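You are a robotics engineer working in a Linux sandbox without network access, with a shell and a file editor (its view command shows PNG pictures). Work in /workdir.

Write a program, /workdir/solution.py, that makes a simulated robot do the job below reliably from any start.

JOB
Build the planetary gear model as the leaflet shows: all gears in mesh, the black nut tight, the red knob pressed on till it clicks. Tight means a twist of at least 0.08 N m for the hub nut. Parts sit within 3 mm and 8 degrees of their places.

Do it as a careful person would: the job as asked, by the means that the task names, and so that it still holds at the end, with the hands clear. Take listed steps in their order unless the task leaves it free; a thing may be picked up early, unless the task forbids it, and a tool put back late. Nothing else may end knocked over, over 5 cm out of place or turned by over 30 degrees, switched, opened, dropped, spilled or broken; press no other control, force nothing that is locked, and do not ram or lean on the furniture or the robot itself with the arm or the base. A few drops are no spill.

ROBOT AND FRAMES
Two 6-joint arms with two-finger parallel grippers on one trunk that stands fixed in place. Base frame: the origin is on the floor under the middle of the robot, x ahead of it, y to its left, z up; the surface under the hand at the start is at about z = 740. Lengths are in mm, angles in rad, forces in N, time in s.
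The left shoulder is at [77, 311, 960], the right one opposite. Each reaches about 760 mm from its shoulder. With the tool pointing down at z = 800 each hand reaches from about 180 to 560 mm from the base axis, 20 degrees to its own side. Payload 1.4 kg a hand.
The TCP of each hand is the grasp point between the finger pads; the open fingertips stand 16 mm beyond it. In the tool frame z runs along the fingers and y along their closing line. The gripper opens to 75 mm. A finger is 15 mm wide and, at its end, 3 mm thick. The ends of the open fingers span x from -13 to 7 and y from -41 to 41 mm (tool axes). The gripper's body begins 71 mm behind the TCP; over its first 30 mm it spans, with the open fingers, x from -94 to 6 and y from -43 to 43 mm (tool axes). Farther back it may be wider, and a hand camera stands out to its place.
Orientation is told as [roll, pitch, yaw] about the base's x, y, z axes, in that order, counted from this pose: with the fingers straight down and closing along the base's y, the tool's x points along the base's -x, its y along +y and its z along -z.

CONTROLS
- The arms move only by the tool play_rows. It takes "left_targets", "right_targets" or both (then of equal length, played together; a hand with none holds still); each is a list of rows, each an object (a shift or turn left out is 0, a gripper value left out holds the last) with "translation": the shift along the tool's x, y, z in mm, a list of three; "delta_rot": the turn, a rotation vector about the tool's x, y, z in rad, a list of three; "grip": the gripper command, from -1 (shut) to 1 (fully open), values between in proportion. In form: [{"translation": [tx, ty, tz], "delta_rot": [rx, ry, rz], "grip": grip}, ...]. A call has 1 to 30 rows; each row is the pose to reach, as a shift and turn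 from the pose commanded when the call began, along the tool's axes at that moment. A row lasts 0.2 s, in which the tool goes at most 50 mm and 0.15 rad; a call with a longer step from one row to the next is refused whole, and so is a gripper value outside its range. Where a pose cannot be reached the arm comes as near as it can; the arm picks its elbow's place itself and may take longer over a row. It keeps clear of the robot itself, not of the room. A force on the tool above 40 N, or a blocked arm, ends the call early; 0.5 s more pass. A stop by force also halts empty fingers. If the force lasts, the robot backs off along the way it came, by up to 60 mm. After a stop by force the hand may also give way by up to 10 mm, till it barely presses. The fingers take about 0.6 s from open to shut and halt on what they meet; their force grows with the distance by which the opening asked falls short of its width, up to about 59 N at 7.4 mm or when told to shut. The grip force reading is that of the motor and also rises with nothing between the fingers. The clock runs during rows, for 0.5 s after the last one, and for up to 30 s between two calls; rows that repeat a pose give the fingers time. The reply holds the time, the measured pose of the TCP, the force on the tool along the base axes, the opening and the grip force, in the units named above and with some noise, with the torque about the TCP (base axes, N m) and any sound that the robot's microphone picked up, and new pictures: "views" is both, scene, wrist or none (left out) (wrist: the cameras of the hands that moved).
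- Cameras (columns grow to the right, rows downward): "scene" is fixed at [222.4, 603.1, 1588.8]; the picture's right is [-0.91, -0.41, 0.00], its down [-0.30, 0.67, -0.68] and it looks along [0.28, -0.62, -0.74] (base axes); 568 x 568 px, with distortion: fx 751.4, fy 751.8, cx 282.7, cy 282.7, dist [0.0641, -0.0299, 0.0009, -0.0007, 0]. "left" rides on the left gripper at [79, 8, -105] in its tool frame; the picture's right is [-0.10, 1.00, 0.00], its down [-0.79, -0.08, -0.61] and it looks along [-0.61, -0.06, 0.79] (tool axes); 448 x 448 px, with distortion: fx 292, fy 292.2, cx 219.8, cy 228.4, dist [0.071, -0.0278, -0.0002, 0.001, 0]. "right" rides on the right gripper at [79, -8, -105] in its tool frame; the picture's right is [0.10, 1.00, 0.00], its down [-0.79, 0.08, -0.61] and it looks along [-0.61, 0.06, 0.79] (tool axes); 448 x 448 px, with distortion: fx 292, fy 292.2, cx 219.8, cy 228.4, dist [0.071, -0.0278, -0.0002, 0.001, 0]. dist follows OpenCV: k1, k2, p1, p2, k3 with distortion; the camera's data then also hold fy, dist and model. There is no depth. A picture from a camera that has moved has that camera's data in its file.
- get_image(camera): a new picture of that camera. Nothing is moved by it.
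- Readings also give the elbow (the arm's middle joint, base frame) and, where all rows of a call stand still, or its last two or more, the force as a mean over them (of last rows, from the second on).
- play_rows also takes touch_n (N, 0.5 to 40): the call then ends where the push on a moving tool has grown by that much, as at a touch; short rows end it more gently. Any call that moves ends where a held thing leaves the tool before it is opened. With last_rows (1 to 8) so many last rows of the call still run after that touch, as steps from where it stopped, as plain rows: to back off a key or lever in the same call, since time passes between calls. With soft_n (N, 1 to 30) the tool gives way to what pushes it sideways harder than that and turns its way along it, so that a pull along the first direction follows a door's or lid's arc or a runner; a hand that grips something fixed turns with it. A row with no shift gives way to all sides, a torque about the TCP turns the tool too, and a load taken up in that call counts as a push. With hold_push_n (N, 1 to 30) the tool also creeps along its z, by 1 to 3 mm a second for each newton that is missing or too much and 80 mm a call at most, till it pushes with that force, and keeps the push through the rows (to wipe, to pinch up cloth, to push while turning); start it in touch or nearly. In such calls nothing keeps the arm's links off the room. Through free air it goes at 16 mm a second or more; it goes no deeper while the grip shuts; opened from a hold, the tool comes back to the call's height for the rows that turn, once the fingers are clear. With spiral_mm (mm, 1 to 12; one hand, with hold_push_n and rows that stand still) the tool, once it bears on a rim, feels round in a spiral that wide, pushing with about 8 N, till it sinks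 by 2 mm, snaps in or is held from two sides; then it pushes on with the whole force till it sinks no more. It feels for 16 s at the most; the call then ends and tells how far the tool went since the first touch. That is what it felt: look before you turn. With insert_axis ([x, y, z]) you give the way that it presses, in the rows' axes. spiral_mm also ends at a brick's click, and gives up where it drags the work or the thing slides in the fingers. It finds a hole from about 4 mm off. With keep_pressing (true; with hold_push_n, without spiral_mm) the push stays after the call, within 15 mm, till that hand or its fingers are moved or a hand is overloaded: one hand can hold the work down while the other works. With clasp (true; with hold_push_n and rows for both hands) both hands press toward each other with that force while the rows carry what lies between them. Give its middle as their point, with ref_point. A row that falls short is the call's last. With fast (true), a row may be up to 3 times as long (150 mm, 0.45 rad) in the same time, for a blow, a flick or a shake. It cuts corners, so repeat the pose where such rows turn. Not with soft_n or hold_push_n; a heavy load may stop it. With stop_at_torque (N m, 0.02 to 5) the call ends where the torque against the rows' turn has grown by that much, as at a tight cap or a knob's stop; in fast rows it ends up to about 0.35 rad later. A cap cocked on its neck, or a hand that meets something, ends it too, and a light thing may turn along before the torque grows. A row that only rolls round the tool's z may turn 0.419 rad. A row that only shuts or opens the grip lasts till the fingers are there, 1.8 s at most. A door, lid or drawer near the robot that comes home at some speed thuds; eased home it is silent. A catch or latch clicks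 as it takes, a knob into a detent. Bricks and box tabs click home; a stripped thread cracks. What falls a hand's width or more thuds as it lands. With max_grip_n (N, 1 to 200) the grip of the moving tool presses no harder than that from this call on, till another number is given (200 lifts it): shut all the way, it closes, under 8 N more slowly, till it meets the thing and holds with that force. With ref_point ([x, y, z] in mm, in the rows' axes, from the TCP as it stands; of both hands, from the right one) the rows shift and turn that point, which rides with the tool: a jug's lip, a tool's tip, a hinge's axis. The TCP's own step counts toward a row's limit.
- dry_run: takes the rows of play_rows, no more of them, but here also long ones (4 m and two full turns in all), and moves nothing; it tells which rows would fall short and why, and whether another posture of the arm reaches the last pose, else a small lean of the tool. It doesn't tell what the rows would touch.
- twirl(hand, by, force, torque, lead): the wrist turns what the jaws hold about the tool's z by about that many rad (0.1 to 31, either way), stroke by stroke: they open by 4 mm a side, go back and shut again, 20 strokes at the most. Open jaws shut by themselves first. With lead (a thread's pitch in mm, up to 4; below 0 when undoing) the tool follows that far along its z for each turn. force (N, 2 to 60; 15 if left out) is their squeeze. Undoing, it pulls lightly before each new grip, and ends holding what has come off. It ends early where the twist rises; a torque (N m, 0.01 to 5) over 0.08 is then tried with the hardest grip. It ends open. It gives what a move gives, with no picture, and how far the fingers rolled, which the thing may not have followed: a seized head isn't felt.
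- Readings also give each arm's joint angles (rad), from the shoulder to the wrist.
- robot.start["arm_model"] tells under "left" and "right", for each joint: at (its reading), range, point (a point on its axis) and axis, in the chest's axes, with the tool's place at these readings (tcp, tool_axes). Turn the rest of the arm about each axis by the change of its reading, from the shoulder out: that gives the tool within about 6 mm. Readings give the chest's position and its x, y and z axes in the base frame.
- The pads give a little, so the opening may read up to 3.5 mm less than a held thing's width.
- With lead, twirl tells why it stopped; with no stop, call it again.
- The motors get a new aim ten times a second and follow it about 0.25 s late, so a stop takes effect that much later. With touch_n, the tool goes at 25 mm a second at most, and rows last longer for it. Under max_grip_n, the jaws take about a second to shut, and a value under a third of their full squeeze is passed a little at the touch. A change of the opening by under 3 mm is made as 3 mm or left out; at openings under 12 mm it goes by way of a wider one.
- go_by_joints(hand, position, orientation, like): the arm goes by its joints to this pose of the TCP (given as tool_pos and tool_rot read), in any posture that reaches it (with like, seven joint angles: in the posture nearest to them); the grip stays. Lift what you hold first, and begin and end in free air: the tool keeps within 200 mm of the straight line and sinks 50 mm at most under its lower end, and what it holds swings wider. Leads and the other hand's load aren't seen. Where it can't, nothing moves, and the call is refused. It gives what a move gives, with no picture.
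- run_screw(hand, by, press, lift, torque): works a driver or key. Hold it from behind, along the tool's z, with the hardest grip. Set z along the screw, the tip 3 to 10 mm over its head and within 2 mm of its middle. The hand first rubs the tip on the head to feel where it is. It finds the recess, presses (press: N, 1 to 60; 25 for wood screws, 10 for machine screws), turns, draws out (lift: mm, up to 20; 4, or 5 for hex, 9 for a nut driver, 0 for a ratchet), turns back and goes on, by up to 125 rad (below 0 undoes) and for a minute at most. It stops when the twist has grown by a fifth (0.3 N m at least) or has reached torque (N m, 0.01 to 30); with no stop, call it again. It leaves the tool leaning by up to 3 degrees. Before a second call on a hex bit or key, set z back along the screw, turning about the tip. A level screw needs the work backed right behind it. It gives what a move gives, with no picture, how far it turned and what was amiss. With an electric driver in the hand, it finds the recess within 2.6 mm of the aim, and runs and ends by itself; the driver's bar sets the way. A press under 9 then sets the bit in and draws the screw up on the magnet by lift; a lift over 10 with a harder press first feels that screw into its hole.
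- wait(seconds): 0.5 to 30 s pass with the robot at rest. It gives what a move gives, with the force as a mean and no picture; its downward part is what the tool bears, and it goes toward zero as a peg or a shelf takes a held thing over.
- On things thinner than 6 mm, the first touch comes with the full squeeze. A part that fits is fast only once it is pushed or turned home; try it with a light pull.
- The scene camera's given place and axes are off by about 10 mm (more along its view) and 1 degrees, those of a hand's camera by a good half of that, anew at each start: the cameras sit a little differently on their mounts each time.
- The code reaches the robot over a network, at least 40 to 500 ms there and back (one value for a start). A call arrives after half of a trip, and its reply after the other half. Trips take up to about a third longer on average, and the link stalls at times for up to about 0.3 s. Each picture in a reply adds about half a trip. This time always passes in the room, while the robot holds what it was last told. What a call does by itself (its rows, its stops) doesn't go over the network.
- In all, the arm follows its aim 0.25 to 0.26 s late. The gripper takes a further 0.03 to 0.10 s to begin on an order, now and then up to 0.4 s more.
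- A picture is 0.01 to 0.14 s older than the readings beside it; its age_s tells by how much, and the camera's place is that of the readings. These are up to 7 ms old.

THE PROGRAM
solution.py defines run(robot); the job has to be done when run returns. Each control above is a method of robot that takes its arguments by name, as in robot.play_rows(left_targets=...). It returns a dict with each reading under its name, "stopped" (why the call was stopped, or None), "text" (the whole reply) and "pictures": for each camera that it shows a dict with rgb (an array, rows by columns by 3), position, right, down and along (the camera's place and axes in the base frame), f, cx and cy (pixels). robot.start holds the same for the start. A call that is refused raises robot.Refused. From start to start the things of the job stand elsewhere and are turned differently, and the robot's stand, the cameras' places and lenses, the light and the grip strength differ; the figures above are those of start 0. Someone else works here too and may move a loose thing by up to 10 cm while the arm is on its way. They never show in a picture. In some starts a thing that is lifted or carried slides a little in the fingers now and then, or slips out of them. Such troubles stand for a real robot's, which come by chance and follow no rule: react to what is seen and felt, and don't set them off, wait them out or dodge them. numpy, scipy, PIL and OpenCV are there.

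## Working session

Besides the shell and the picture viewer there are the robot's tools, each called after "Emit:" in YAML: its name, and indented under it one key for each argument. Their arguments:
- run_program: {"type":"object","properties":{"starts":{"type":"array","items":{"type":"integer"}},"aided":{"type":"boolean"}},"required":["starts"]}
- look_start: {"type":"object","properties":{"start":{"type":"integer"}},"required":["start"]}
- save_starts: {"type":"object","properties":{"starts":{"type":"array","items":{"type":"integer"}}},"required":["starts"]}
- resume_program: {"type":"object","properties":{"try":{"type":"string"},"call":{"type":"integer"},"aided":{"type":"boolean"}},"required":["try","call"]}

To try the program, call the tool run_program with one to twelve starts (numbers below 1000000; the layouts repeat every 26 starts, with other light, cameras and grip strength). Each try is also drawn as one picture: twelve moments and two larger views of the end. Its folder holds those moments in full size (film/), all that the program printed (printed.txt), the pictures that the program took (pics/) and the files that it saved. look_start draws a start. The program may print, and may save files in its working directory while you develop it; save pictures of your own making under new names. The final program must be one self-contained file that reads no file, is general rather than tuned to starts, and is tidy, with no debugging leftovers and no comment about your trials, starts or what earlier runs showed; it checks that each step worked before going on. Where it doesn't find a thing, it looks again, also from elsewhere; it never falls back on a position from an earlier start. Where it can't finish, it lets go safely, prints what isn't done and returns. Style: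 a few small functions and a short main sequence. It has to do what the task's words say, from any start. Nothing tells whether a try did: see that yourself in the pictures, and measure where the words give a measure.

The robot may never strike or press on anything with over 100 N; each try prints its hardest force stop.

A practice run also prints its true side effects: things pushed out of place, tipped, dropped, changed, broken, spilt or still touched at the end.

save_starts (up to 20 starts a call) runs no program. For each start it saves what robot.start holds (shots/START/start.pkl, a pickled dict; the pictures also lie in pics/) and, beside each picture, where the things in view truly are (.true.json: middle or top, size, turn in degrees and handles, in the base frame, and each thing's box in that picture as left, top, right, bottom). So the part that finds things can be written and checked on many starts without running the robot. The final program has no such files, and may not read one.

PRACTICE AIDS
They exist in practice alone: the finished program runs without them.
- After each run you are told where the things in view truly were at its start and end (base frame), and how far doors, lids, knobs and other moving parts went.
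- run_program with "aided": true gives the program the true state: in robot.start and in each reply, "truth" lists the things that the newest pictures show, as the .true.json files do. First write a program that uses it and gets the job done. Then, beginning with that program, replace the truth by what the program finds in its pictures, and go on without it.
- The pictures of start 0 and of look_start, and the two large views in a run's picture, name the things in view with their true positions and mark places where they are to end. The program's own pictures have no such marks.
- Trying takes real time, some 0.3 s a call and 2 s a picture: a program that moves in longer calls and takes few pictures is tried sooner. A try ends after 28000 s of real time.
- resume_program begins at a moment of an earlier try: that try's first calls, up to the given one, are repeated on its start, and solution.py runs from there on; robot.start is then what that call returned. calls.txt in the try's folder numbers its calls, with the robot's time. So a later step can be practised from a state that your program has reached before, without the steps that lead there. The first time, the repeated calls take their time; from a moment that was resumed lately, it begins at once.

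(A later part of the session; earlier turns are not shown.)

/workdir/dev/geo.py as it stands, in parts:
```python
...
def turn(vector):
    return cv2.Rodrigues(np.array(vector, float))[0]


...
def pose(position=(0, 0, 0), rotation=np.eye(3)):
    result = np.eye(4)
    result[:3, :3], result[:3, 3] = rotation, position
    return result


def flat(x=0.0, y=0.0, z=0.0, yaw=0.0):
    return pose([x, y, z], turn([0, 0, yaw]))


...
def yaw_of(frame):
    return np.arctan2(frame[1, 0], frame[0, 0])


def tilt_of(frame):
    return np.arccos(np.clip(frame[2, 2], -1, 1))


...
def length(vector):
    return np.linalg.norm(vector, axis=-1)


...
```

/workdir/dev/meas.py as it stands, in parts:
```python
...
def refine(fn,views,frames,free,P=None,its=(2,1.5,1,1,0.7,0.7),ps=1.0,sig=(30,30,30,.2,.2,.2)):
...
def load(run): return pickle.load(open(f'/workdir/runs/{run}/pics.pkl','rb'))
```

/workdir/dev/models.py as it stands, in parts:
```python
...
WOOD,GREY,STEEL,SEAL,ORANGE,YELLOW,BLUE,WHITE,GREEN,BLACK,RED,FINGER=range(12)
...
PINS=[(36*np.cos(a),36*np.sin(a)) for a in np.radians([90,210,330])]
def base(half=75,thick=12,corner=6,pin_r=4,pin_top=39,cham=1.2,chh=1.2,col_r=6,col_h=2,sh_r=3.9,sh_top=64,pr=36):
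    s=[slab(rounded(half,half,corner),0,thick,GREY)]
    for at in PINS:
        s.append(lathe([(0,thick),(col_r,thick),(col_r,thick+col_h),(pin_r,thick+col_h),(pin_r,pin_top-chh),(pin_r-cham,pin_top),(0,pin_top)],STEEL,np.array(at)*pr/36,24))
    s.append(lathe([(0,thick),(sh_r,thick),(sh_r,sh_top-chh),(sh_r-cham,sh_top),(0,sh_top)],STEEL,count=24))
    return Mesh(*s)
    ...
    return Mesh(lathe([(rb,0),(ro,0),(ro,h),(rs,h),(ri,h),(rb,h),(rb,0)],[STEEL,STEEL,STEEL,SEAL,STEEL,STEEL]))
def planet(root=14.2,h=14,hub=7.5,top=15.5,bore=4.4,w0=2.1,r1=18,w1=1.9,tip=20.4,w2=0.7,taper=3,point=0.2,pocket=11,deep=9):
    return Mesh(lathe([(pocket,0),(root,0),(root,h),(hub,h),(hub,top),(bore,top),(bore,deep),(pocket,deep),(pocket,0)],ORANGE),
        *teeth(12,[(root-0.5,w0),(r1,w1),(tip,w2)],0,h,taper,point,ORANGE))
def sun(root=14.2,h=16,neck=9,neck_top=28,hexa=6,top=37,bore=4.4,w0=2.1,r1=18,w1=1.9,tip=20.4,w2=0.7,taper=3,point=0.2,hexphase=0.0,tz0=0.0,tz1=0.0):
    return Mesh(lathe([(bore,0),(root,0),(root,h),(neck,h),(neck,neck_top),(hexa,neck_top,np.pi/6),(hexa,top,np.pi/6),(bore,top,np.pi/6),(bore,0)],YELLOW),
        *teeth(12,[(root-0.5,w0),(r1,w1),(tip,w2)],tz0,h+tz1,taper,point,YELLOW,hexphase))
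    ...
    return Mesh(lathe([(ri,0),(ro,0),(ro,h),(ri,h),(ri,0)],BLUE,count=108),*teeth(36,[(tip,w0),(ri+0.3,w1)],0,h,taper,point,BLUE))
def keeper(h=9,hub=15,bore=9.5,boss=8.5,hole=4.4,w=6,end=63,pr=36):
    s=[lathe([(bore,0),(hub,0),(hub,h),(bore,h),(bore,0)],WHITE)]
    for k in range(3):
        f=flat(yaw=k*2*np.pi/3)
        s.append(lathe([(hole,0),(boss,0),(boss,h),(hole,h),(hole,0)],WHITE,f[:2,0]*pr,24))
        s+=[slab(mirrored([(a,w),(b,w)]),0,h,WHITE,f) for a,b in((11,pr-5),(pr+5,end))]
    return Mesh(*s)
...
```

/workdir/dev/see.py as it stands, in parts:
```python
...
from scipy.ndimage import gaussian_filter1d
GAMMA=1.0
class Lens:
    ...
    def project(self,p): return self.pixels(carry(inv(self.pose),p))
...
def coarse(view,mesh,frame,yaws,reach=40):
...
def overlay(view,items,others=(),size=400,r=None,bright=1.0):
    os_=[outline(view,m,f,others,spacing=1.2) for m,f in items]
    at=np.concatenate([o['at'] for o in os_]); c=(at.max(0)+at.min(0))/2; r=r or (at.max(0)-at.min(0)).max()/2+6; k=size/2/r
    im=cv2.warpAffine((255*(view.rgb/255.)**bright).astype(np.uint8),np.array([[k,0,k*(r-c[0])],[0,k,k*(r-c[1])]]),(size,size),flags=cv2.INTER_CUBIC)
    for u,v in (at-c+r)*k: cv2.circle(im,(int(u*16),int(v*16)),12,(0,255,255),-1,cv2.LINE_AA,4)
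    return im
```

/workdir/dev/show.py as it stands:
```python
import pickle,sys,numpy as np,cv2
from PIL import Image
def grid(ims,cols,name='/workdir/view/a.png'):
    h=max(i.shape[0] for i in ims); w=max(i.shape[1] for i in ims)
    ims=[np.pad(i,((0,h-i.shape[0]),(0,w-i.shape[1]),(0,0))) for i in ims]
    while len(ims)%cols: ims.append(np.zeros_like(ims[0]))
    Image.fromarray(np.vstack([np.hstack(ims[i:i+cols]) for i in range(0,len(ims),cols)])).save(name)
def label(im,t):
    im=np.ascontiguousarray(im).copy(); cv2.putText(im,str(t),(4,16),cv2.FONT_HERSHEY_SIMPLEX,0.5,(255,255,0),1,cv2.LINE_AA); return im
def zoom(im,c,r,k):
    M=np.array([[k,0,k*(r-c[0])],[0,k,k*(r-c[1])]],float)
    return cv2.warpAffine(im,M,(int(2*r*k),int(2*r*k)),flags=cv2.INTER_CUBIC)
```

View /workdir/view/a.png

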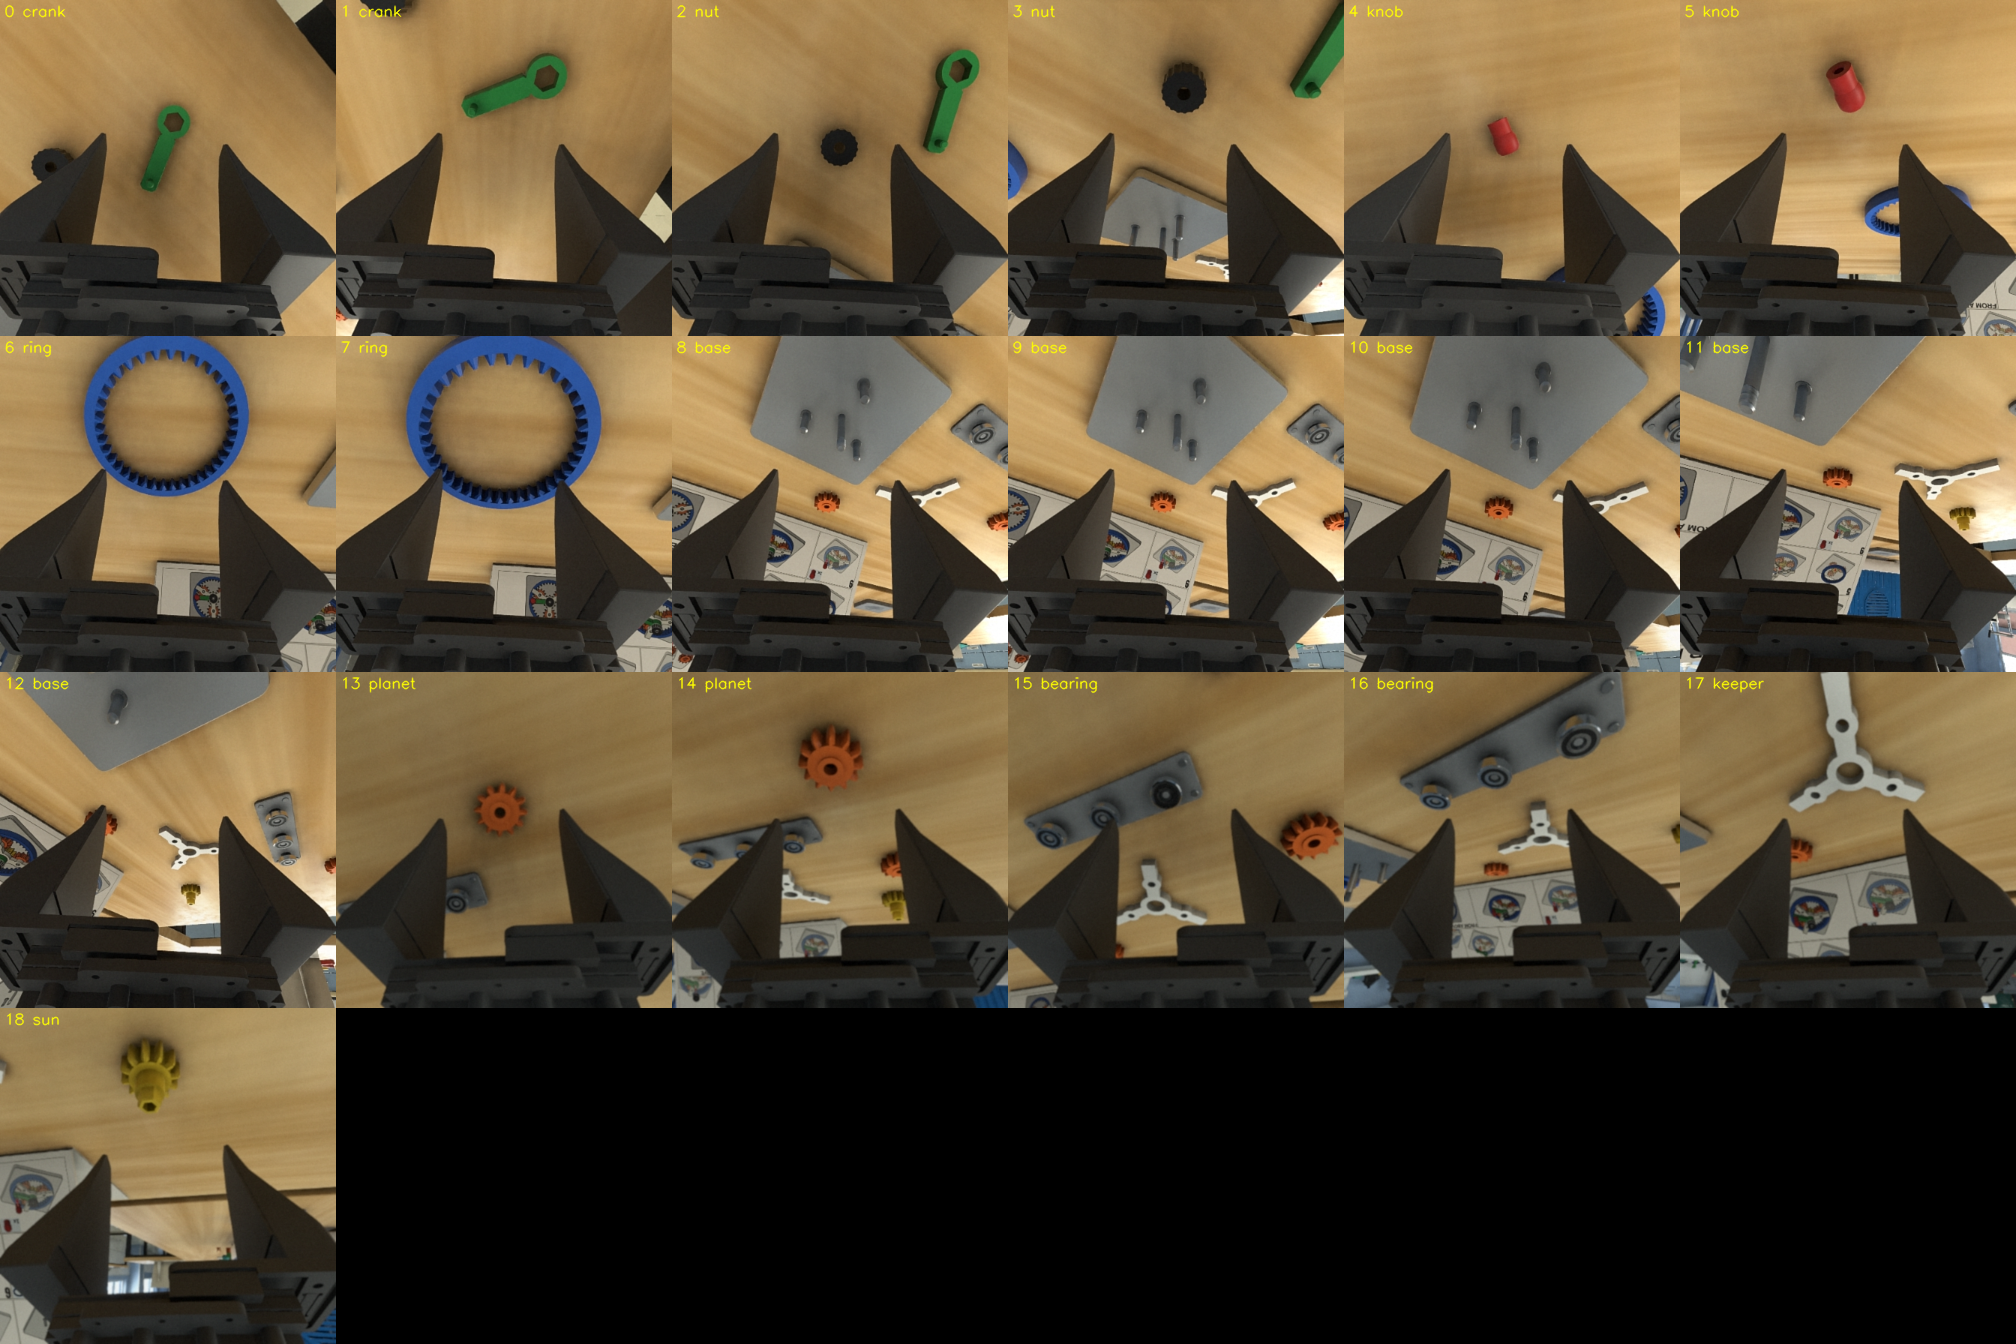

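```bash
cd /workdir/dev; cat > m2.py <<'E'
from meas import *
A=load('006_start0')
for t in A[0][2]['truth'] or []: print(t)
import json
print(open('/workdir/shots/0/pics/000_scene.true.json').read()[:3000])
E
python m2.py; ls /workdir/shots/0/pics
```

```text
{'name': 'gear base', 'centre': [521.0, -78.0, 772.0], 'size': [150.0, 150.0, 64.0], 'yaw': 89.0, 'tilt': 0, 'foot_top_z': [740.0, 804.0]}
{'name': 'ball bearing', 'centre': [460.0, 162.0, 755.0], 'size': [21.0, 21.0, 7.0], 'yaw': -90.0, 'tilt': 0, 'foot_top_z': [752.0, 759.0]}
{'name': 'planet gear', 'centre': [659.0, -18.0, 748.0], 'size': [40.0, 40.0, 16.0], 'yaw': -6.0, 'tilt': 0, 'foot_top_z': [740.0, 755.0]}
{'name': 'ball bearing', 'centre': [460.0, 110.0, 755.0], 'size': [21.0, 21.0, 7.0], 'yaw': -90.0, 'tilt': 0, 'foot_top_z': [752.0, 759.0]}
{'name': 'planet gear', 'centre': [393.0, 223.0, 748.0], 'size': [40.0, 40.0, 16.0], 'yaw': -34.0, 'tilt': 0, 'foot_top_z': [740.0, 755.0]}
{'name': 'ball bearing', 'centre': [460.0, 58.0, 755.0], 'size': [21.0, 21.0, 7.0], 'yaw': -90.0, 'tilt': 0, 'foot_top_z': [752.0, 759.0]}
{'name': 'planet gear', 'centre': [543.0, 252.0, 748.0], 'size': [40.0, 40.0, 16.0], 'yaw': 46.0, 'tilt': 0, 'foot_top_z': [740.0, 755.0]}
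{'name': 'sun gear', 'centre': [646.0, 237.0, 758.0], 'size': [41.0, 41.0, 37.0], 'yaw': 27.0, 'tilt': 0, 'foot_top_z': [740.0, 777.0]}
{'name': 'ring gear', 'centre': [529.0, -305.0, 747.0], 'size': [129.0, 129.0, 15.0], 'yaw': -88.0, 'tilt': 0, 'foot_top_z': [740.0, 755.0]}
{'name': 'three-armed keeper', 'centre': [571.0, 97.0, 744.0], 'size': [116.0, 100.0, 9.0], 'yaw': 71.0, 'tilt': 0, 'foot_top_z': [740.0, 749.0]}
{'name': 'crank arm', 'centre': [283.0, -109.0, 750.0], 'size': [73.0, 23.0, 20.0], 'yaw': 23.0, 'tilt': 0, 'foot_top_z': [740.0, 760.0]}
{'name': 'hub nut', 'centre': [353.0, -162.0, 747.0], 'size': [27.0, 28.0, 15.0], 'yaw': 11.0, 'tilt': 0, 'foot_top_z': [740.0, 755.0]}
{'name': 'crank knob', 'centre': [333.0, -370.0, 749.0], 'size': [18.0, 19.0, 26.0], 'yaw': -165.0, 'tilt': 90, 'foot_top_z': [740.0, 758.0]}
{"time_s": 0.0, "things": [{"name": "gear base", "centre": [521.0, -78.0, 772.0], "size": [150.0, 150.0, 64.0], "yaw": 89.0, "tilt": 0, "foot_top_z": [740.0, 804.0], "box": [231, 252, 361, 353]}, {"name": "ball bearing", "centre": [460.0, 162.0, 755.0], "size": [21.0, 21.0, 7.0], "yaw": -90.0, "tilt": 0, "foot_top_z": [752.0, 759.0], "box": [257, 431, 275, 449]}, {"name": "planet gear", "centre": [659.0, -18.0, 748.0], "size": [40.0, 40.0, 16.0], "yaw": -6.0, "tilt": 0, "foot_top_z": [740.0, 755.0], "box": [183, 287, 211, 312]}, {"name": "ball bearing", "centre": [460.0, 110.0, 755.0], "size": [21.0, 21.0, 7.0], "yaw": -90.0, "tilt": 0, "foot_top_z": [752.0, 759.0], "box": [274, 400, 291, 417]}, {"name": "planet gear", "centre": [393.0, 223.0, 748.0], "size": [40.0, 40.0, 16.0], "yaw": -34.0, "tilt": 0, "foot_top_z": [740.0, 755.0]}, {"name": "ball bearing", "centre": [460.0, 58.0, 755.0], "size": [21.0, 21.0, 7.0], "yaw": -90.0, "tilt": 0, "foot_top_z":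 [752.0, 759.0], "box": [291, 370, 307, 386]}, {"name": "planet gear", "centre": [543.0, 252.0, 748.0], "size": [40.0, 40.0, 16.0], "yaw": 46.0, "tilt": 0, "foot_top_z": [740.0, 755.0], "box": [155, 461, 190, 496]}, {"name": "sun gear", "centre": [646.0, 237.0, 758.0], "size": [41.0, 41.0, 37.0], "yaw": 27.0, "tilt": 0, "foot_top_z": [740.0, 777.0], "box": [90, 422, 125, 456]}, {"name": "ring gear", "centre": [529.0, -305.0, 747.0], "size": [129.0, 129.0, 15.0], "yaw": -88.0, "tilt": 0, "foot_top_z": [740.0, 755.0], "box": [308, 178, 386, 236]}, {"name": "three-armed keeper", "centre": [571.0, 97.0, 744.0], "size": [116.0, 100.0, 9.0], "yaw": 71.0, "tilt": 0, "foot_top_z": [740.0, 749.0], "box": [159, 335, 242, 404]}, {"name": "crank arm", "centre": [283.0, -109.0, 750.0], "size": [73.0, 23.0, 20.0], "yaw": 23.0, "tilt": 0, "foot_top_z": [740.0, 760.0], "box": [433, 327, 487, 345]}, {"name": "hub nut", "centre": [353.0, -162.0, 747.0], "size": [27.0, 28.0, 15.0], "yaw": 11.0, "tilt": 0, "foot_top_z": [740.0, 755.0], "box": [413, 284, 434, 304]}, {"name": "crank knob", "centre": [333.0, -370.0, 749.0], "size": [18.0, 19.0, 26.0], "yaw": -165.0, "tilt": 90, "foot_top_z": [740.0, 758.0], "box": [478, 208, 481, 218]}]}
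000_left.json
000_left.png
000_left.true.json
000_right.json
000_right.png
000_right.true.json
000_scene.json
000_scene.png
000_scene.true.json
```

```bash
cd /workdir/dev; cat > m2.py <<'E'
from meas import *
import sys
NAMES={'planet':'planet gear','sun':'sun gear','bearing':'ball bearing','keeper':'three-armed keeper','crank':'crank arm','nut':'hub nut','knob':'crank knob','ring':'ring gear','base':'gear base'}
SETS={r:load(r) for r in ['006_start0','010_start12','010_start22','010_start24']}
H={'planet':15.5,'sun':37,'bearing':7,'keeper':9,'crank':20,'nut':15,'knob':26,'ring':15,'base':64}
OFF={'keeper':(0,0),'crank':(24.75,0)}
def truth_frame(kind,t):
    c=np.array(t['centre'],float); y=np.radians(t['yaw'])
    if kind=='knob':
        return None
    f=flat(c[0],c[1],t['foot_top_z'][0],y)
    if kind=='crank': f=f@flat(-24.75)
    return f
def samples(kind):
    out=[]
    for r,A in SETS.items():
        for i,(tag,pic,info) in enumerate(A):
            if tag in(kind,NAMES[kind]):
                v=Lens(pic); v.name=f'{r[4:]}:{i}'; v.info=info
                ts=[t for t in (info['truth'] or []) if t['name']==NAMES[kind]]
                ts.sort(key=lambda t: length(v.project(np.array(t['centre'],float))-[224,130]))
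                out.append((v,ts[0]))
    return out
if __name__=='__main__':
    kind=sys.argv[1]; ims=[]
    for v,t in samples(kind):
        c=v.project(np.array(t['centre'],float)); d=length(np.array(t['centre'])-v.pose[:3,3])
        r=max(t['size'])*0.75*292/d+10
        ims.append(label(zoom(v.rgb,c,r,150/r)[:300,:300],v.name+' %d'%t['yaw']))
    grid(ims,6)
E
python m2.py keeper; cp ../view/a.png ../view/b.png; python m2.py sun
```

```text
(no output)
```

View /workdir/view/a.png

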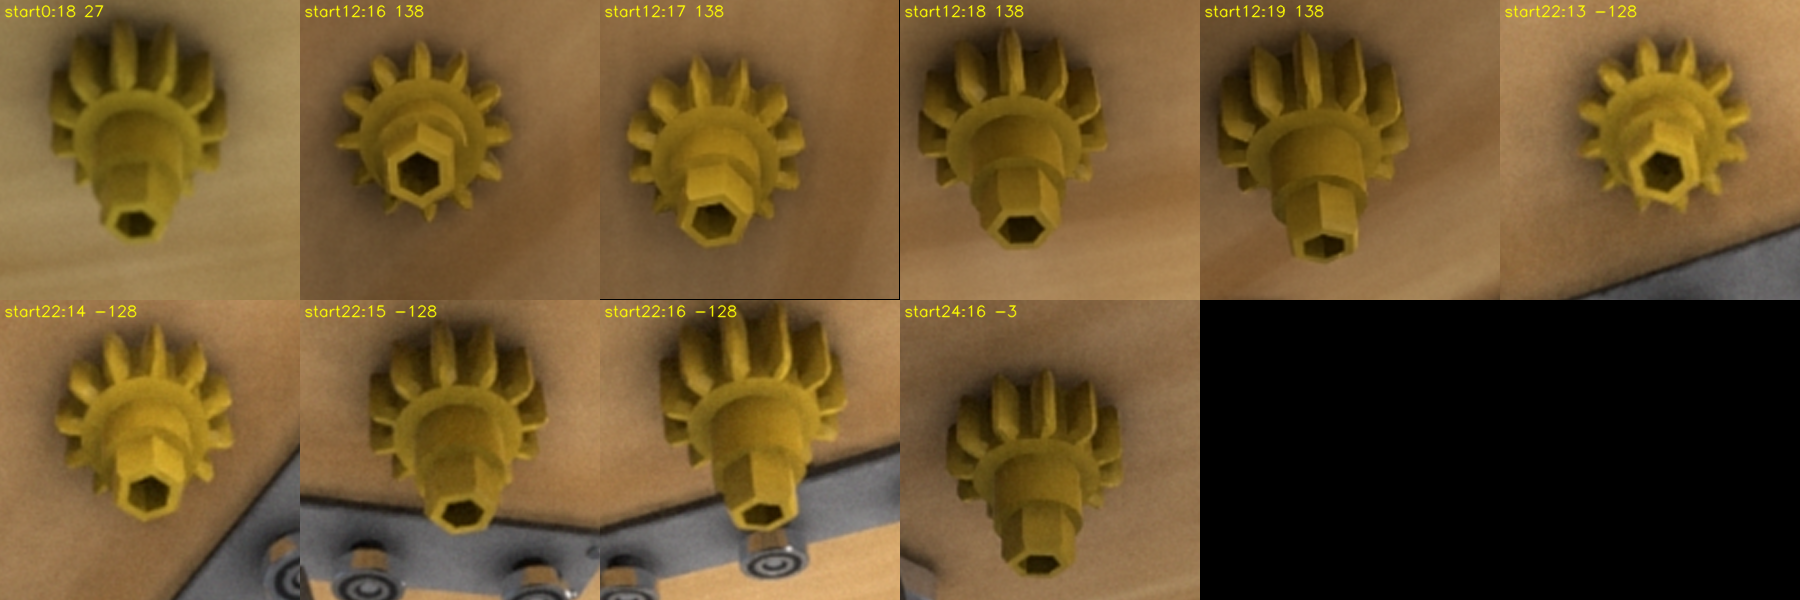

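View /workdir/view/b.png

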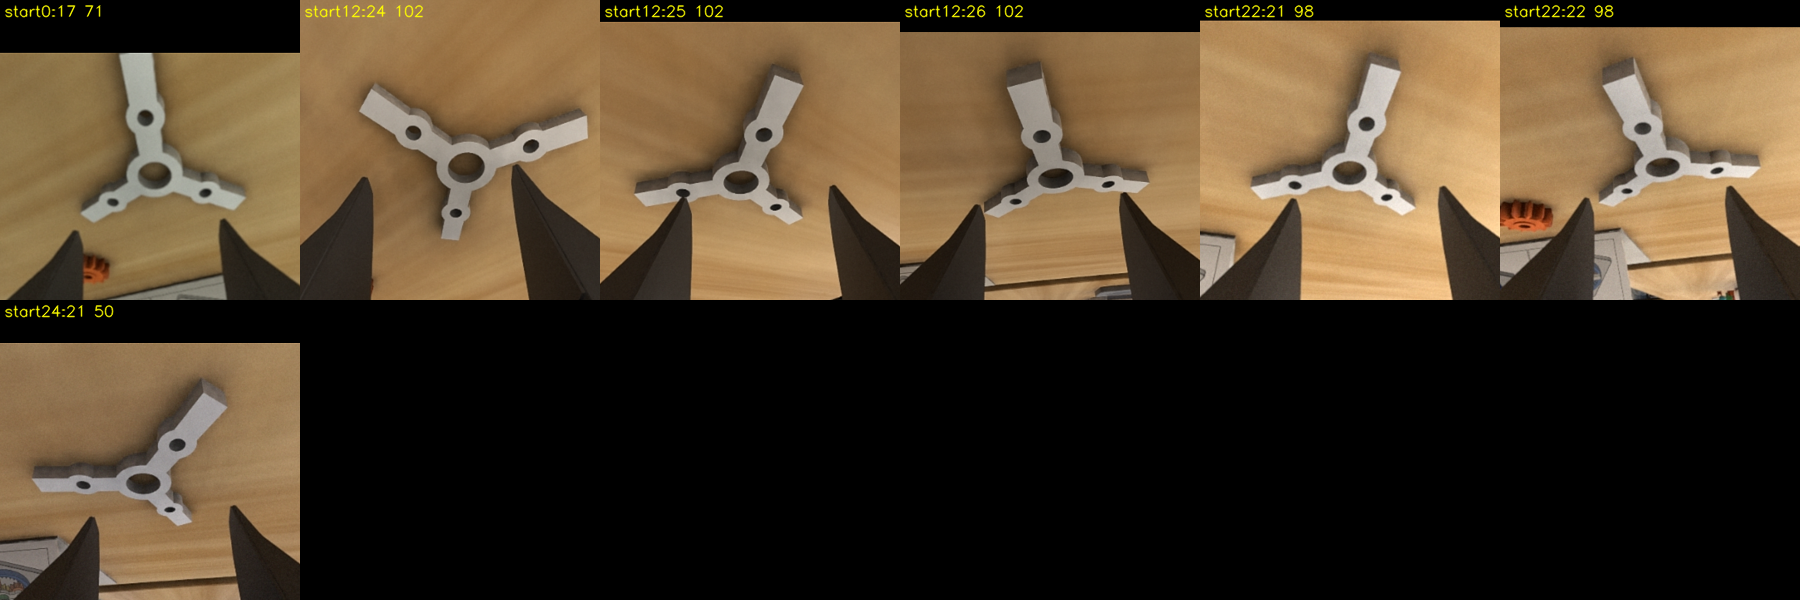

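```bash
cd /workdir/dev; cat > m3.py <<'E'
from m2 import *
kind=sys.argv[1]
CFG={
 'keeper':(np.radians(np.arange(0,120,6)),'h hub bore boss hole w end',{}),
 'sun':(np.radians(np.arange(0,60,5)),'root h neck neck_top hexa hext hexz bore w0 r1 w1 tip w2 taper point tz0 tz1',{}),
 'planet':(np.radians(np.arange(0,30,5)),'root h hub bore w0 r1 w1 tip w2 taper point tz0 tz1',{}),
 'crank':(np.radians(np.arange(-6,7,3)),'h hub hexa w end cut cutw pin pr cham',{}),
 'nut':([0],'r h bore',{}),
 'ring':(np.radians(np.arange(0,10,2)),'ri h tip w0 w1 taper point',{}),
 'bearing':([0],'h rs ri rb',{}),
 'knob':(np.radians([0]),'bore r0 r1 z1 r2 z2 r3 z3 r4',{}),
 'base':(np.radians([0]),'half thick corner pin_r pin_top cham chh col_r col_h sh_r',{}),
}
yaws,free,P0=CFG[kind]; fn=getattr(models,kind); m=fn(**P0)
views=[];frames=[];ts=[]
for v,t in samples(kind):
    f=truth_frame(kind,t)
    if kind=='knob':
        best=None
        for a in np.radians([0,90,180,270]):
            g=flat(*t['centre'],np.radians(t['yaw'])+a)@pose(rotation=turn([0,np.pi/2,0]))@flat(z=-13)
            g=coarse(v,m,g,[0]); g,s=fit(v,m,g,[6,6,3,.05,.05,.1],widths=(3,2,1,.7))
            if best is None or s>best[0]: best=(s,g,a)
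        s,f,a=best; print(np.degrees(a))
    else:
        f=coarse(v,m,f,yaws)
        f,s=fit(v,m,f,[6,6,3,.03,.03,.1],widths=(3,2,1,.7))
    print(v.name,np.round(f[:3,3]-t['centre'],1),np.round(np.degrees(yaw_of(f))-t['yaw'],1),'tilt %.1f'%np.degrees(tilt_of(f)),'%.2f'%s)
    views.append(v);frames.append(f);ts.append(t)
P,frames=refine(fn,views,frames,free.split(),P0,sig=(10,10,10,.05,.05,.1))
for v,f,t in zip(views,frames,ts): print(v.name,np.round(f[:3,3]-t['centre'],1),np.round(np.degrees(yaw_of(f))-t['yaw'],1),'tilt %.1f'%np.degrees(tilt_of(f)))
pickle.dump((P,[(v.name,f) for v,f in zip(views,frames)]),open(f'fit_{kind}.pkl','wb'))
sel=np.unique(np.linspace(0,len(views)-1,8).astype(int))
grid([label(overlay(views[i],[(fn(**P),frames[i])],size=380,bright=0.7),views[i].name) for i in sel],4,f'/workdir/view/{kind}.png')
E
python - <<'E'
import re
s=open('models.py').read()
s=s.replace("def planet(root=14.2,h=14,hub=7.5,top=15.5,bore=4.4,w0=2.1,r1=18,w1=1.9,tip=20.4,w2=0.7,taper=3,point=0.2,pocket=11,deep=9):","def planet(root=14.2,h=14,hub=7.5,top=15.5,bore=4.4,w0=2.1,r1=18,w1=1.9,tip=20.4,w2=0.7,taper=3,point=0.2,pocket=11,deep=9,tz0=0.0,tz1=0.0):")
s=s.replace("(tip,w2)],0,h,taper,point,ORANGE))","(tip,w2)],tz0,h+tz1,taper,point,ORANGE))")
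s=s.replace("hexa=6,top=37,","hexa=6.5,hext=5.8,hexz=33,top=37,").replace("(hexa,top,np.pi/6),(bore,top,np.pi/6)","(hexa,hexz,np.pi/6),(hext,top,np.pi/6),(bore,top,np.pi/6)")
open('models.py','w').write(s)
E
(python m3.py keeper > /tmp/k.txt 2>&1 & python m3.py sun > /tmp/s.txt 2>&1; wait); cat /tmp/k.txt /tmp/s.txt
```

```text
start0:17 [ 6.5 -1.7  4.8] 89.0 tilt 1.4 0.42
start12:24 [7.8 6.2 8.9] -268.0 tilt 1.6 0.35
start12:25 [10.3 -0.2  9.6] -265.0 tilt 1.2 0.46
start12:26 [2.9 2.  9.1] -267.7 tilt 3.7 0.47
start22:21 [4.1 1.1 5.5] -266.7 tilt 1.2 0.46
start22:22 [3.6 5.7 1.3] -269.4 tilt 3.4 0.46
start24:21 [ 6.1 -6.1  9.3] 87.1 tilt 3.5 0.46
keeper h=8.92(0.03) hub=17.11(0.03) bore=10.44(0.03) boss=9.62(0.02) hole=4.00(0.02) w=6.60(0.01) end=63.10(0.05) w 0.70 rms 0.25
start0:17 [15.7 -4.9 -6.5] 89.6 tilt 3.0
start12:24 [8.3 4.7 4.6] -266.5 tilt 2.0
start12:25 [13.3  1.7  5.9] -266.1 tilt 3.0
start12:26 [8.1 2.5 5.4] -267.2 tilt 3.4
start22:21 [10.4  3.9 -1.1] -266.9 tilt 1.3
start22:22 [ 8.4  5.8 -1.7] -267.5 tilt 2.0
start24:21 [12.7 -8.   4.7] 86.8 tilt 3.2
start0:18 [  3.4  -2.7 -21.3] -0.6 tilt 3.1 0.45
start12:16 [-6.9 -2.4 -9.1] 5.0 tilt 0.6 0.49
start12:17 [-8.  -1.4 -8. ] 3.9 tilt 2.1 0.50
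start12:18 [-6.7 -7.7 -9. ] 34.4 tilt 1.9 0.46
start12:19 [-9.8 -3.1 -9.3] 33.2 tilt 3.6 0.48
start22:13 [ -2.    4.1 -15. ] 4.5 tilt 1.8 0.42
start22:14 [ -4.    3.5 -12.3] 3.3 tilt 1.3 0.48
start22:15 [ -4.1   0.2 -15. ] 4.0 tilt 1.7 0.50
start22:16 [ -5.6   2.3 -16.5] 3.5 tilt 2.0 0.51
start24:16 [-0.  -3.9 -8. ] 55.8 tilt 4.0 0.50
sun root=14.80(0.06) h=14.89(0.07) neck=10.07(0.04) neck_top=26.92(0.06) hexa=7.03(0.04) hext=6.17(0.04) hexz=35.06(0.20) bore=4.08(0.03) w0=2.55(0.05) r1=17.71(0.13) w1=2.28(0.04) tip=20.57(0.07) w2=0.24(0.02) taper=3.06(0.05) point=0.04(0.01) tz0=-0.70(0.12) tz1=1.04(0.05) w 0.56 rms 0.48
start0:18 [  5.4  -3.1 -22.2] 0.4 tilt 3.2
start12:16 [ -6.6  -3.1 -10.3] 5.3 tilt 1.3
start12:17 [-7.9 -3.  -9.6] 3.7 tilt 2.4
start12:18 [-6.  -8.2 -9.1] 34.8 tilt 3.3
start12:19 [-9.1 -3.9 -9.4] 33.8 tilt 3.3
start22:13 [ -3.7   4.1 -11.9] 4.4 tilt 2.1
start22:14 [ -3.4   2.3 -14.1] 3.4 tilt 1.6
start22:15 [ -3.2   0.6 -15.5] 4.4 tilt 1.6
start22:16 [ -4.7   2.  -17.2] 3.9 tilt 2.2
start24:16 [ 1.6 -4.8 -8.8] 56.8 tilt 2.8
```

View /workdir/view/sun.png

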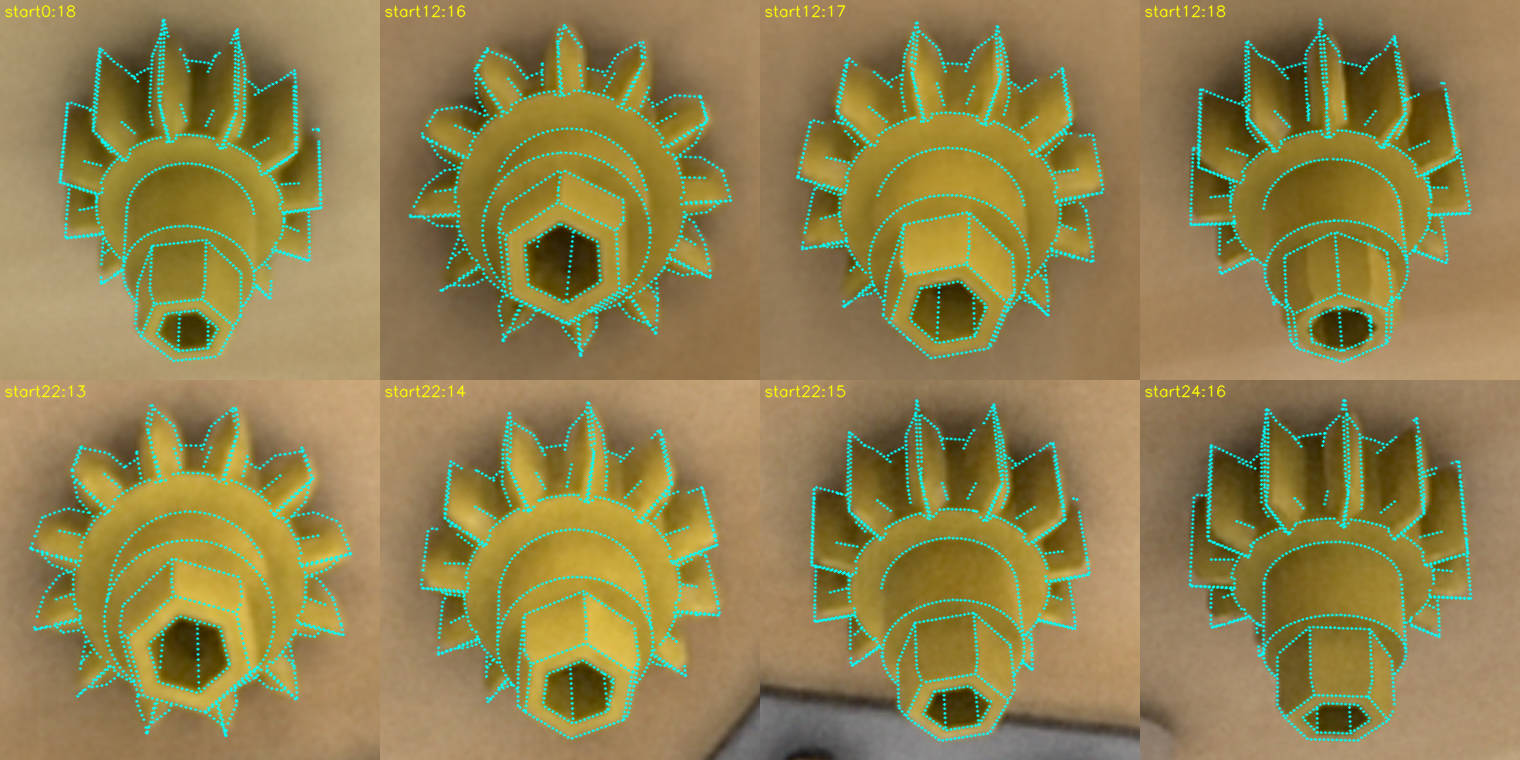

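```bash
cd /workdir/dev; sed -i 's/^GAMMA=1.0/import os; GAMMA=float(os.environ.get("G",1))/' see.py
python - <<'E'
s=open('models.py').read()
s=s.replace("def keeper(h=9,hub=15,bore=9.5,boss=8.5,hole=4.4,w=6,end=63,pr=36)","def keeper(h=9,hub=17,bore=10.5,boss=9.5,hole=4.1,w=6.5,end=63,pr=36)").replace("((11,pr-5)","((12,pr-5)")
s=s.replace("def base(half=75,thick=12,corner=6,pin_r=4,pin_top=39,","def base(half=74.5,thick=16,corner=8,pin_r=3.8,pin_top=41,")
open('models.py','w').write(s)
E
export OMP_NUM_THREADS=1 OPENBLAS_NUM_THREADS=1
(for k in keeper planet crank nut; do G=2.2 python m3.py $k | grep rms; python m3.py $k | grep rms;  done > /tmp/k.txt 2>&1 & for k in ring bearing knob base; do G=2.2 python m3.py $k | grep rms; python m3.py $k | grep rms; done > /tmp/s.txt 2>&1; wait); cat /tmp/k.txt /tmp/s.txt
python - <<'E'
from show import *
grid([cv2.resize(np.array(Image.open(f'/workdir/view/{k}.png'))[:380],None,fx=.8,fy=.8,interpolation=cv2.INTER_AREA) for k in 'planet crank nut ring bearing knob'.split()],1)
E
```

```text
keeper h=9.05(0.04) hub=17.00(0.03) bore=10.57(0.03) boss=9.52(0.02) hole=4.16(0.02) w=6.51(0.01) end=63.03(0.05) w 0.65 rms 0.21
keeper h=8.91(0.03) hub=17.11(0.03) bore=10.44(0.03) boss=9.62(0.02) hole=4.00(0.02) w=6.60(0.01) end=63.10(0.05) w 0.70 rms 0.25
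planet root=16.12(0.17) h=13.81(0.05) hub=8.69(0.09) bore=4.92(0.06) w0=1.18(0.05) r1=19.56(0.25) w1=0.00(0.03) tip=22.58(0.23) w2=0.04(0.02) taper=0.18(0.06) point=0.12(0.10) tz0=-2.09(0.19) tz1=0.38(0.07) w 0.44 rms 0.48
planet root=14.73(0.09) h=14.03(0.04) hub=7.93(0.05) bore=4.27(0.04) w0=2.60(0.05) r1=17.18(0.14) w1=2.30(0.04) tip=20.55(0.11) w2=0.08(0.02) taper=2.53(0.05) point=0.15(0.01) tz0=-0.15(0.09) tz1=0.51(0.03) w 0.55 rms 0.49
crank h=9.88(0.04) hub=13.02(0.06) hexa=7.26(0.04) w=6.77(0.04) end=59.72(0.25) cut=2.74(0.08) cutw=3.87(0.10) pin=51.75(0.23) pr=3.00(0.03) cham=0.98(0.06) w 0.54 rms 0.31
crank h=9.68(0.04) hub=13.19(0.06) hexa=7.25(0.03) w=6.84(0.03) end=60.57(0.23) cut=2.79(0.07) cutw=3.80(0.09) pin=52.62(0.21) pr=2.87(0.03) cham=0.90(0.05) w 0.67 rms 0.35
nut r=14.17(0.24) h=12.33(0.25) bore=5.18(0.17) w 0.35 rms 0.47
nut r=13.86(0.23) h=13.29(0.23) bore=4.14(0.08) w 0.59 rms 0.48
ring ri=56.96(0.02) h=15.07(0.07) tip=51.32(0.03) w0=1.00(0.03) w1=3.68(0.05) taper=2.03(0.04) point=0.30(0.01) w 0.38 rms 0.42
ring ri=56.84(0.02) h=14.66(0.05) tip=51.35(0.02) w0=1.09(0.02) w1=3.71(0.04) taper=2.02(0.04) point=0.31(0.01) w 0.55 rms 0.43
bearing h=7.50(0.12) rs=10.56(0.07) ri=5.94(0.05) rb=2.21(0.05) w 0.49 rms 0.43
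bearing h=8.80(0.10) rs=10.77(0.05) ri=5.78(0.04) rb=5.76(0.04) w 0.62 rms 0.43
knob bore=3.85(0.10) r0=7.87(0.08) r1=7.97(0.09) z1=11.14(0.48) r2=9.43(0.09) z2=15.47(0.44) r3=9.27(0.10) z3=23.04(0.24) r4=7.39(0.14) w 0.52 rms 0.25
knob bore=3.65(0.07) r0=7.87(0.06) r1=8.05(0.08) z1=11.29(0.47) r2=9.54(0.07) z2=16.78(0.33) r3=8.57(0.09) z3=25.32(0.08) r4=7.47(0.18) w 0.65 rms 0.37
base half=74.27(0.04) thick=15.48(0.10) corner=7.77(0.19) pin_r=3.77(0.02) pin_top=41.00(0.09) cham=-0.04(0.03) chh=0.23(0.15) col_r=6.06(0.02) col_h=0.18(0.07) sh_r=3.82(0.02) w 0.61 rms 0.30
base half=74.54(0.04) thick=15.35(0.09) corner=8.17(0.18) pin_r=3.71(0.02) pin_top=41.02(0.08) cham=-0.13(0.03) chh=1.68(0.82) col_r=6.01(0.02) col_h=0.50(0.06) sh_r=3.78(0.02) w 0.67 rms 0.33
```

View /workdir/view/a.png

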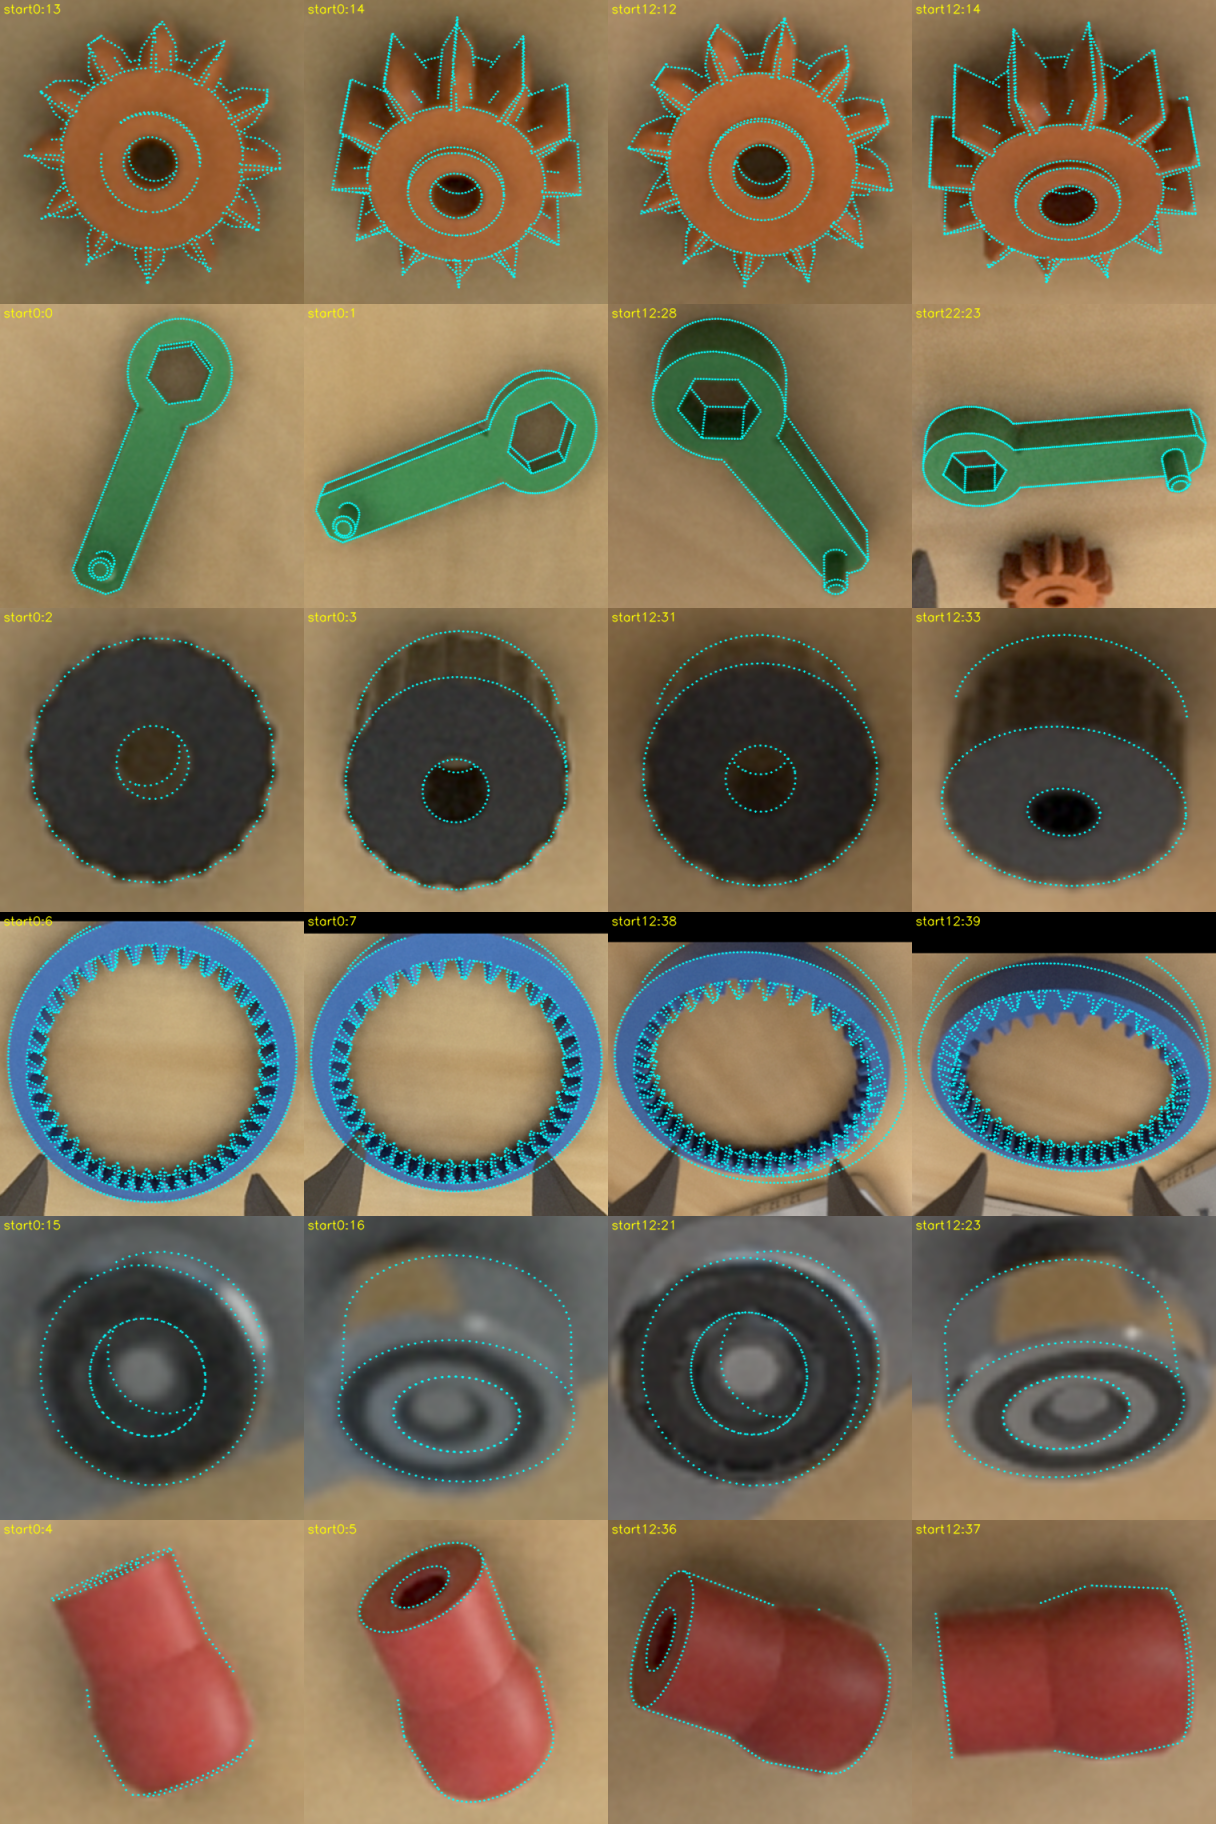

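```bash
cd /workdir/dev; cat > /tmp/v.py <<'E'
import sys; sys.path.insert(0,'/workdir/dev')
from meas import *
A=load('010_start12')
br=lambda im,g=0.55:(255*(im/255.)**g).astype(np.uint8)
ims=[label(br(A[i][1]['rgb']),i) for i in (0,1,2,3)]+[label(br(A[i][1]['rgb'],.7),i) for i in (8,9,10,11)]
grid(ims,4)
for i in range(12):
    o=A[i][2]; print(i,o['side'],o['left_opening'],o['right_opening'],o['left_tool_pos'],o['left_tool_rot'],o['right_tool_pos'],o['right_tool_rot'])
E
python /tmp/v.py; cat exp5.py | head -24
```

```text
0 right 75.0 75.0 [338.4, 257.4, 983.3] [0.01, -0.002, -0.007] [296.9, -398.7, 856.3] [0.003, 0.018, -0.393]
1 right 75.0 38.0 [338.4, 257.4, 983.3] [0.01, -0.002, -0.007] [297.2, -399.1, 856.0] [0.003, 0.016, -0.398]
2 right 75.0 15.0 [338.4, 257.4, 983.3] [0.01, -0.002, -0.007] [296.7, -398.8, 855.7] [0.003, 0.017, -0.398]
3 right 75.0 0.0 [338.4, 257.4, 983.3] [0.01, -0.002, -0.007] [296.7, -398.8, 855.7] [0.003, 0.017, -0.398]
4 left 75.0 74.9 [297.3, 397.0, 853.7] [-0.005, 0.014, 0.4] [296.7, -398.8, 855.7] [0.003, 0.017, -0.398]
5 left 38.0 74.9 [297.3, 397.1, 853.7] [-0.005, 0.014, 0.398] [296.7, -398.8, 855.7] [0.003, 0.017, -0.398]
6 left 15.0 74.9 [297.3, 397.2, 853.7] [-0.006, 0.014, 0.396] [296.7, -398.8, 855.7] [0.003, 0.017, -0.398]
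7 left 0.0 74.9 [297.3, 397.2, 853.7] [-0.006, 0.014, 0.395] [296.7, -398.8, 855.7] [0.003, 0.017, -0.398]
8 right 74.8 74.9 [401.0, 129.6, 830.1] [0.005, -0.003, -0.002] [379.5, -42.0, 845.1] [0.031, -1.067, 1.449]
9 right 74.8 74.9 [395.9, 130.6, 827.1] [-0.005, 0.014, -0.792] [379.5, -41.2, 846.1] [0.026, -1.072, 1.457]
10 left 74.8 74.9 [380.8, 41.3, 846.3] [-0.016, -1.073, -1.463] [398.8, -127.4, 829.4] [0.004, 0.005, 0.003]
11 left 74.8 74.9 [381.0, 40.7, 847.2] [-0.005, -1.079, -1.475] [396.8, -131.2, 825.2] [0.002, 0.014, 0.794]
def run(robot):
    r=Arm(robot,'right'); l=Arm(robot,'left')
    # fingers against the table at several openings
    for a,P in ((r,[300,-400,860]),(l,[300,400,860])):
        track(a,P,radial(a.side,P,0))
        for g in (1,0,-0.6,-1):
            grip(a,g); snap(a,'finger')
        grip(a,1)
    # each gripper seen from the side by the other camera
    for a,b,s in ((l,r,1),(r,l,-1)):
        track(b,[250,-s*200,900],radial(b.side,[250,-s*200],0))
        track(a,[400,s*130,830],rmat([0,0,0]))
        track(b,[380,-s*40,850],rod([0,0,1],s*np.radians(85))@rod([0,1,0],-np.radians(62))@R0); snap(b,'side')
        track(a,[400,s*130,830],rmat([0,0,s*-0.8])); b.last=a.last; snap(b,'side')
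        track(b,[300,-s*250,900],radial(b.side,[300,-s*250],0))
        track(a,[300,s*300,900],radial(a.side,[300,s*300],0))
    T=robot.start['truth']
    def at(name,k=0): return [t['centre'] for t in T if t['name']==name][k]
    def view(arm,tag,P,pitch,yaw=0,back=25,up=25):
        R=radial(arm.side,P,pitch,yaw)
        p=np.array(P,float)-R[:,0]*back+[0,0,up]
        q,e=arm.k.ik(p,R,qread(arm))
        if e>1: return
        p0=np.array(arm.last[arm.side+'_tool_pos'])
```

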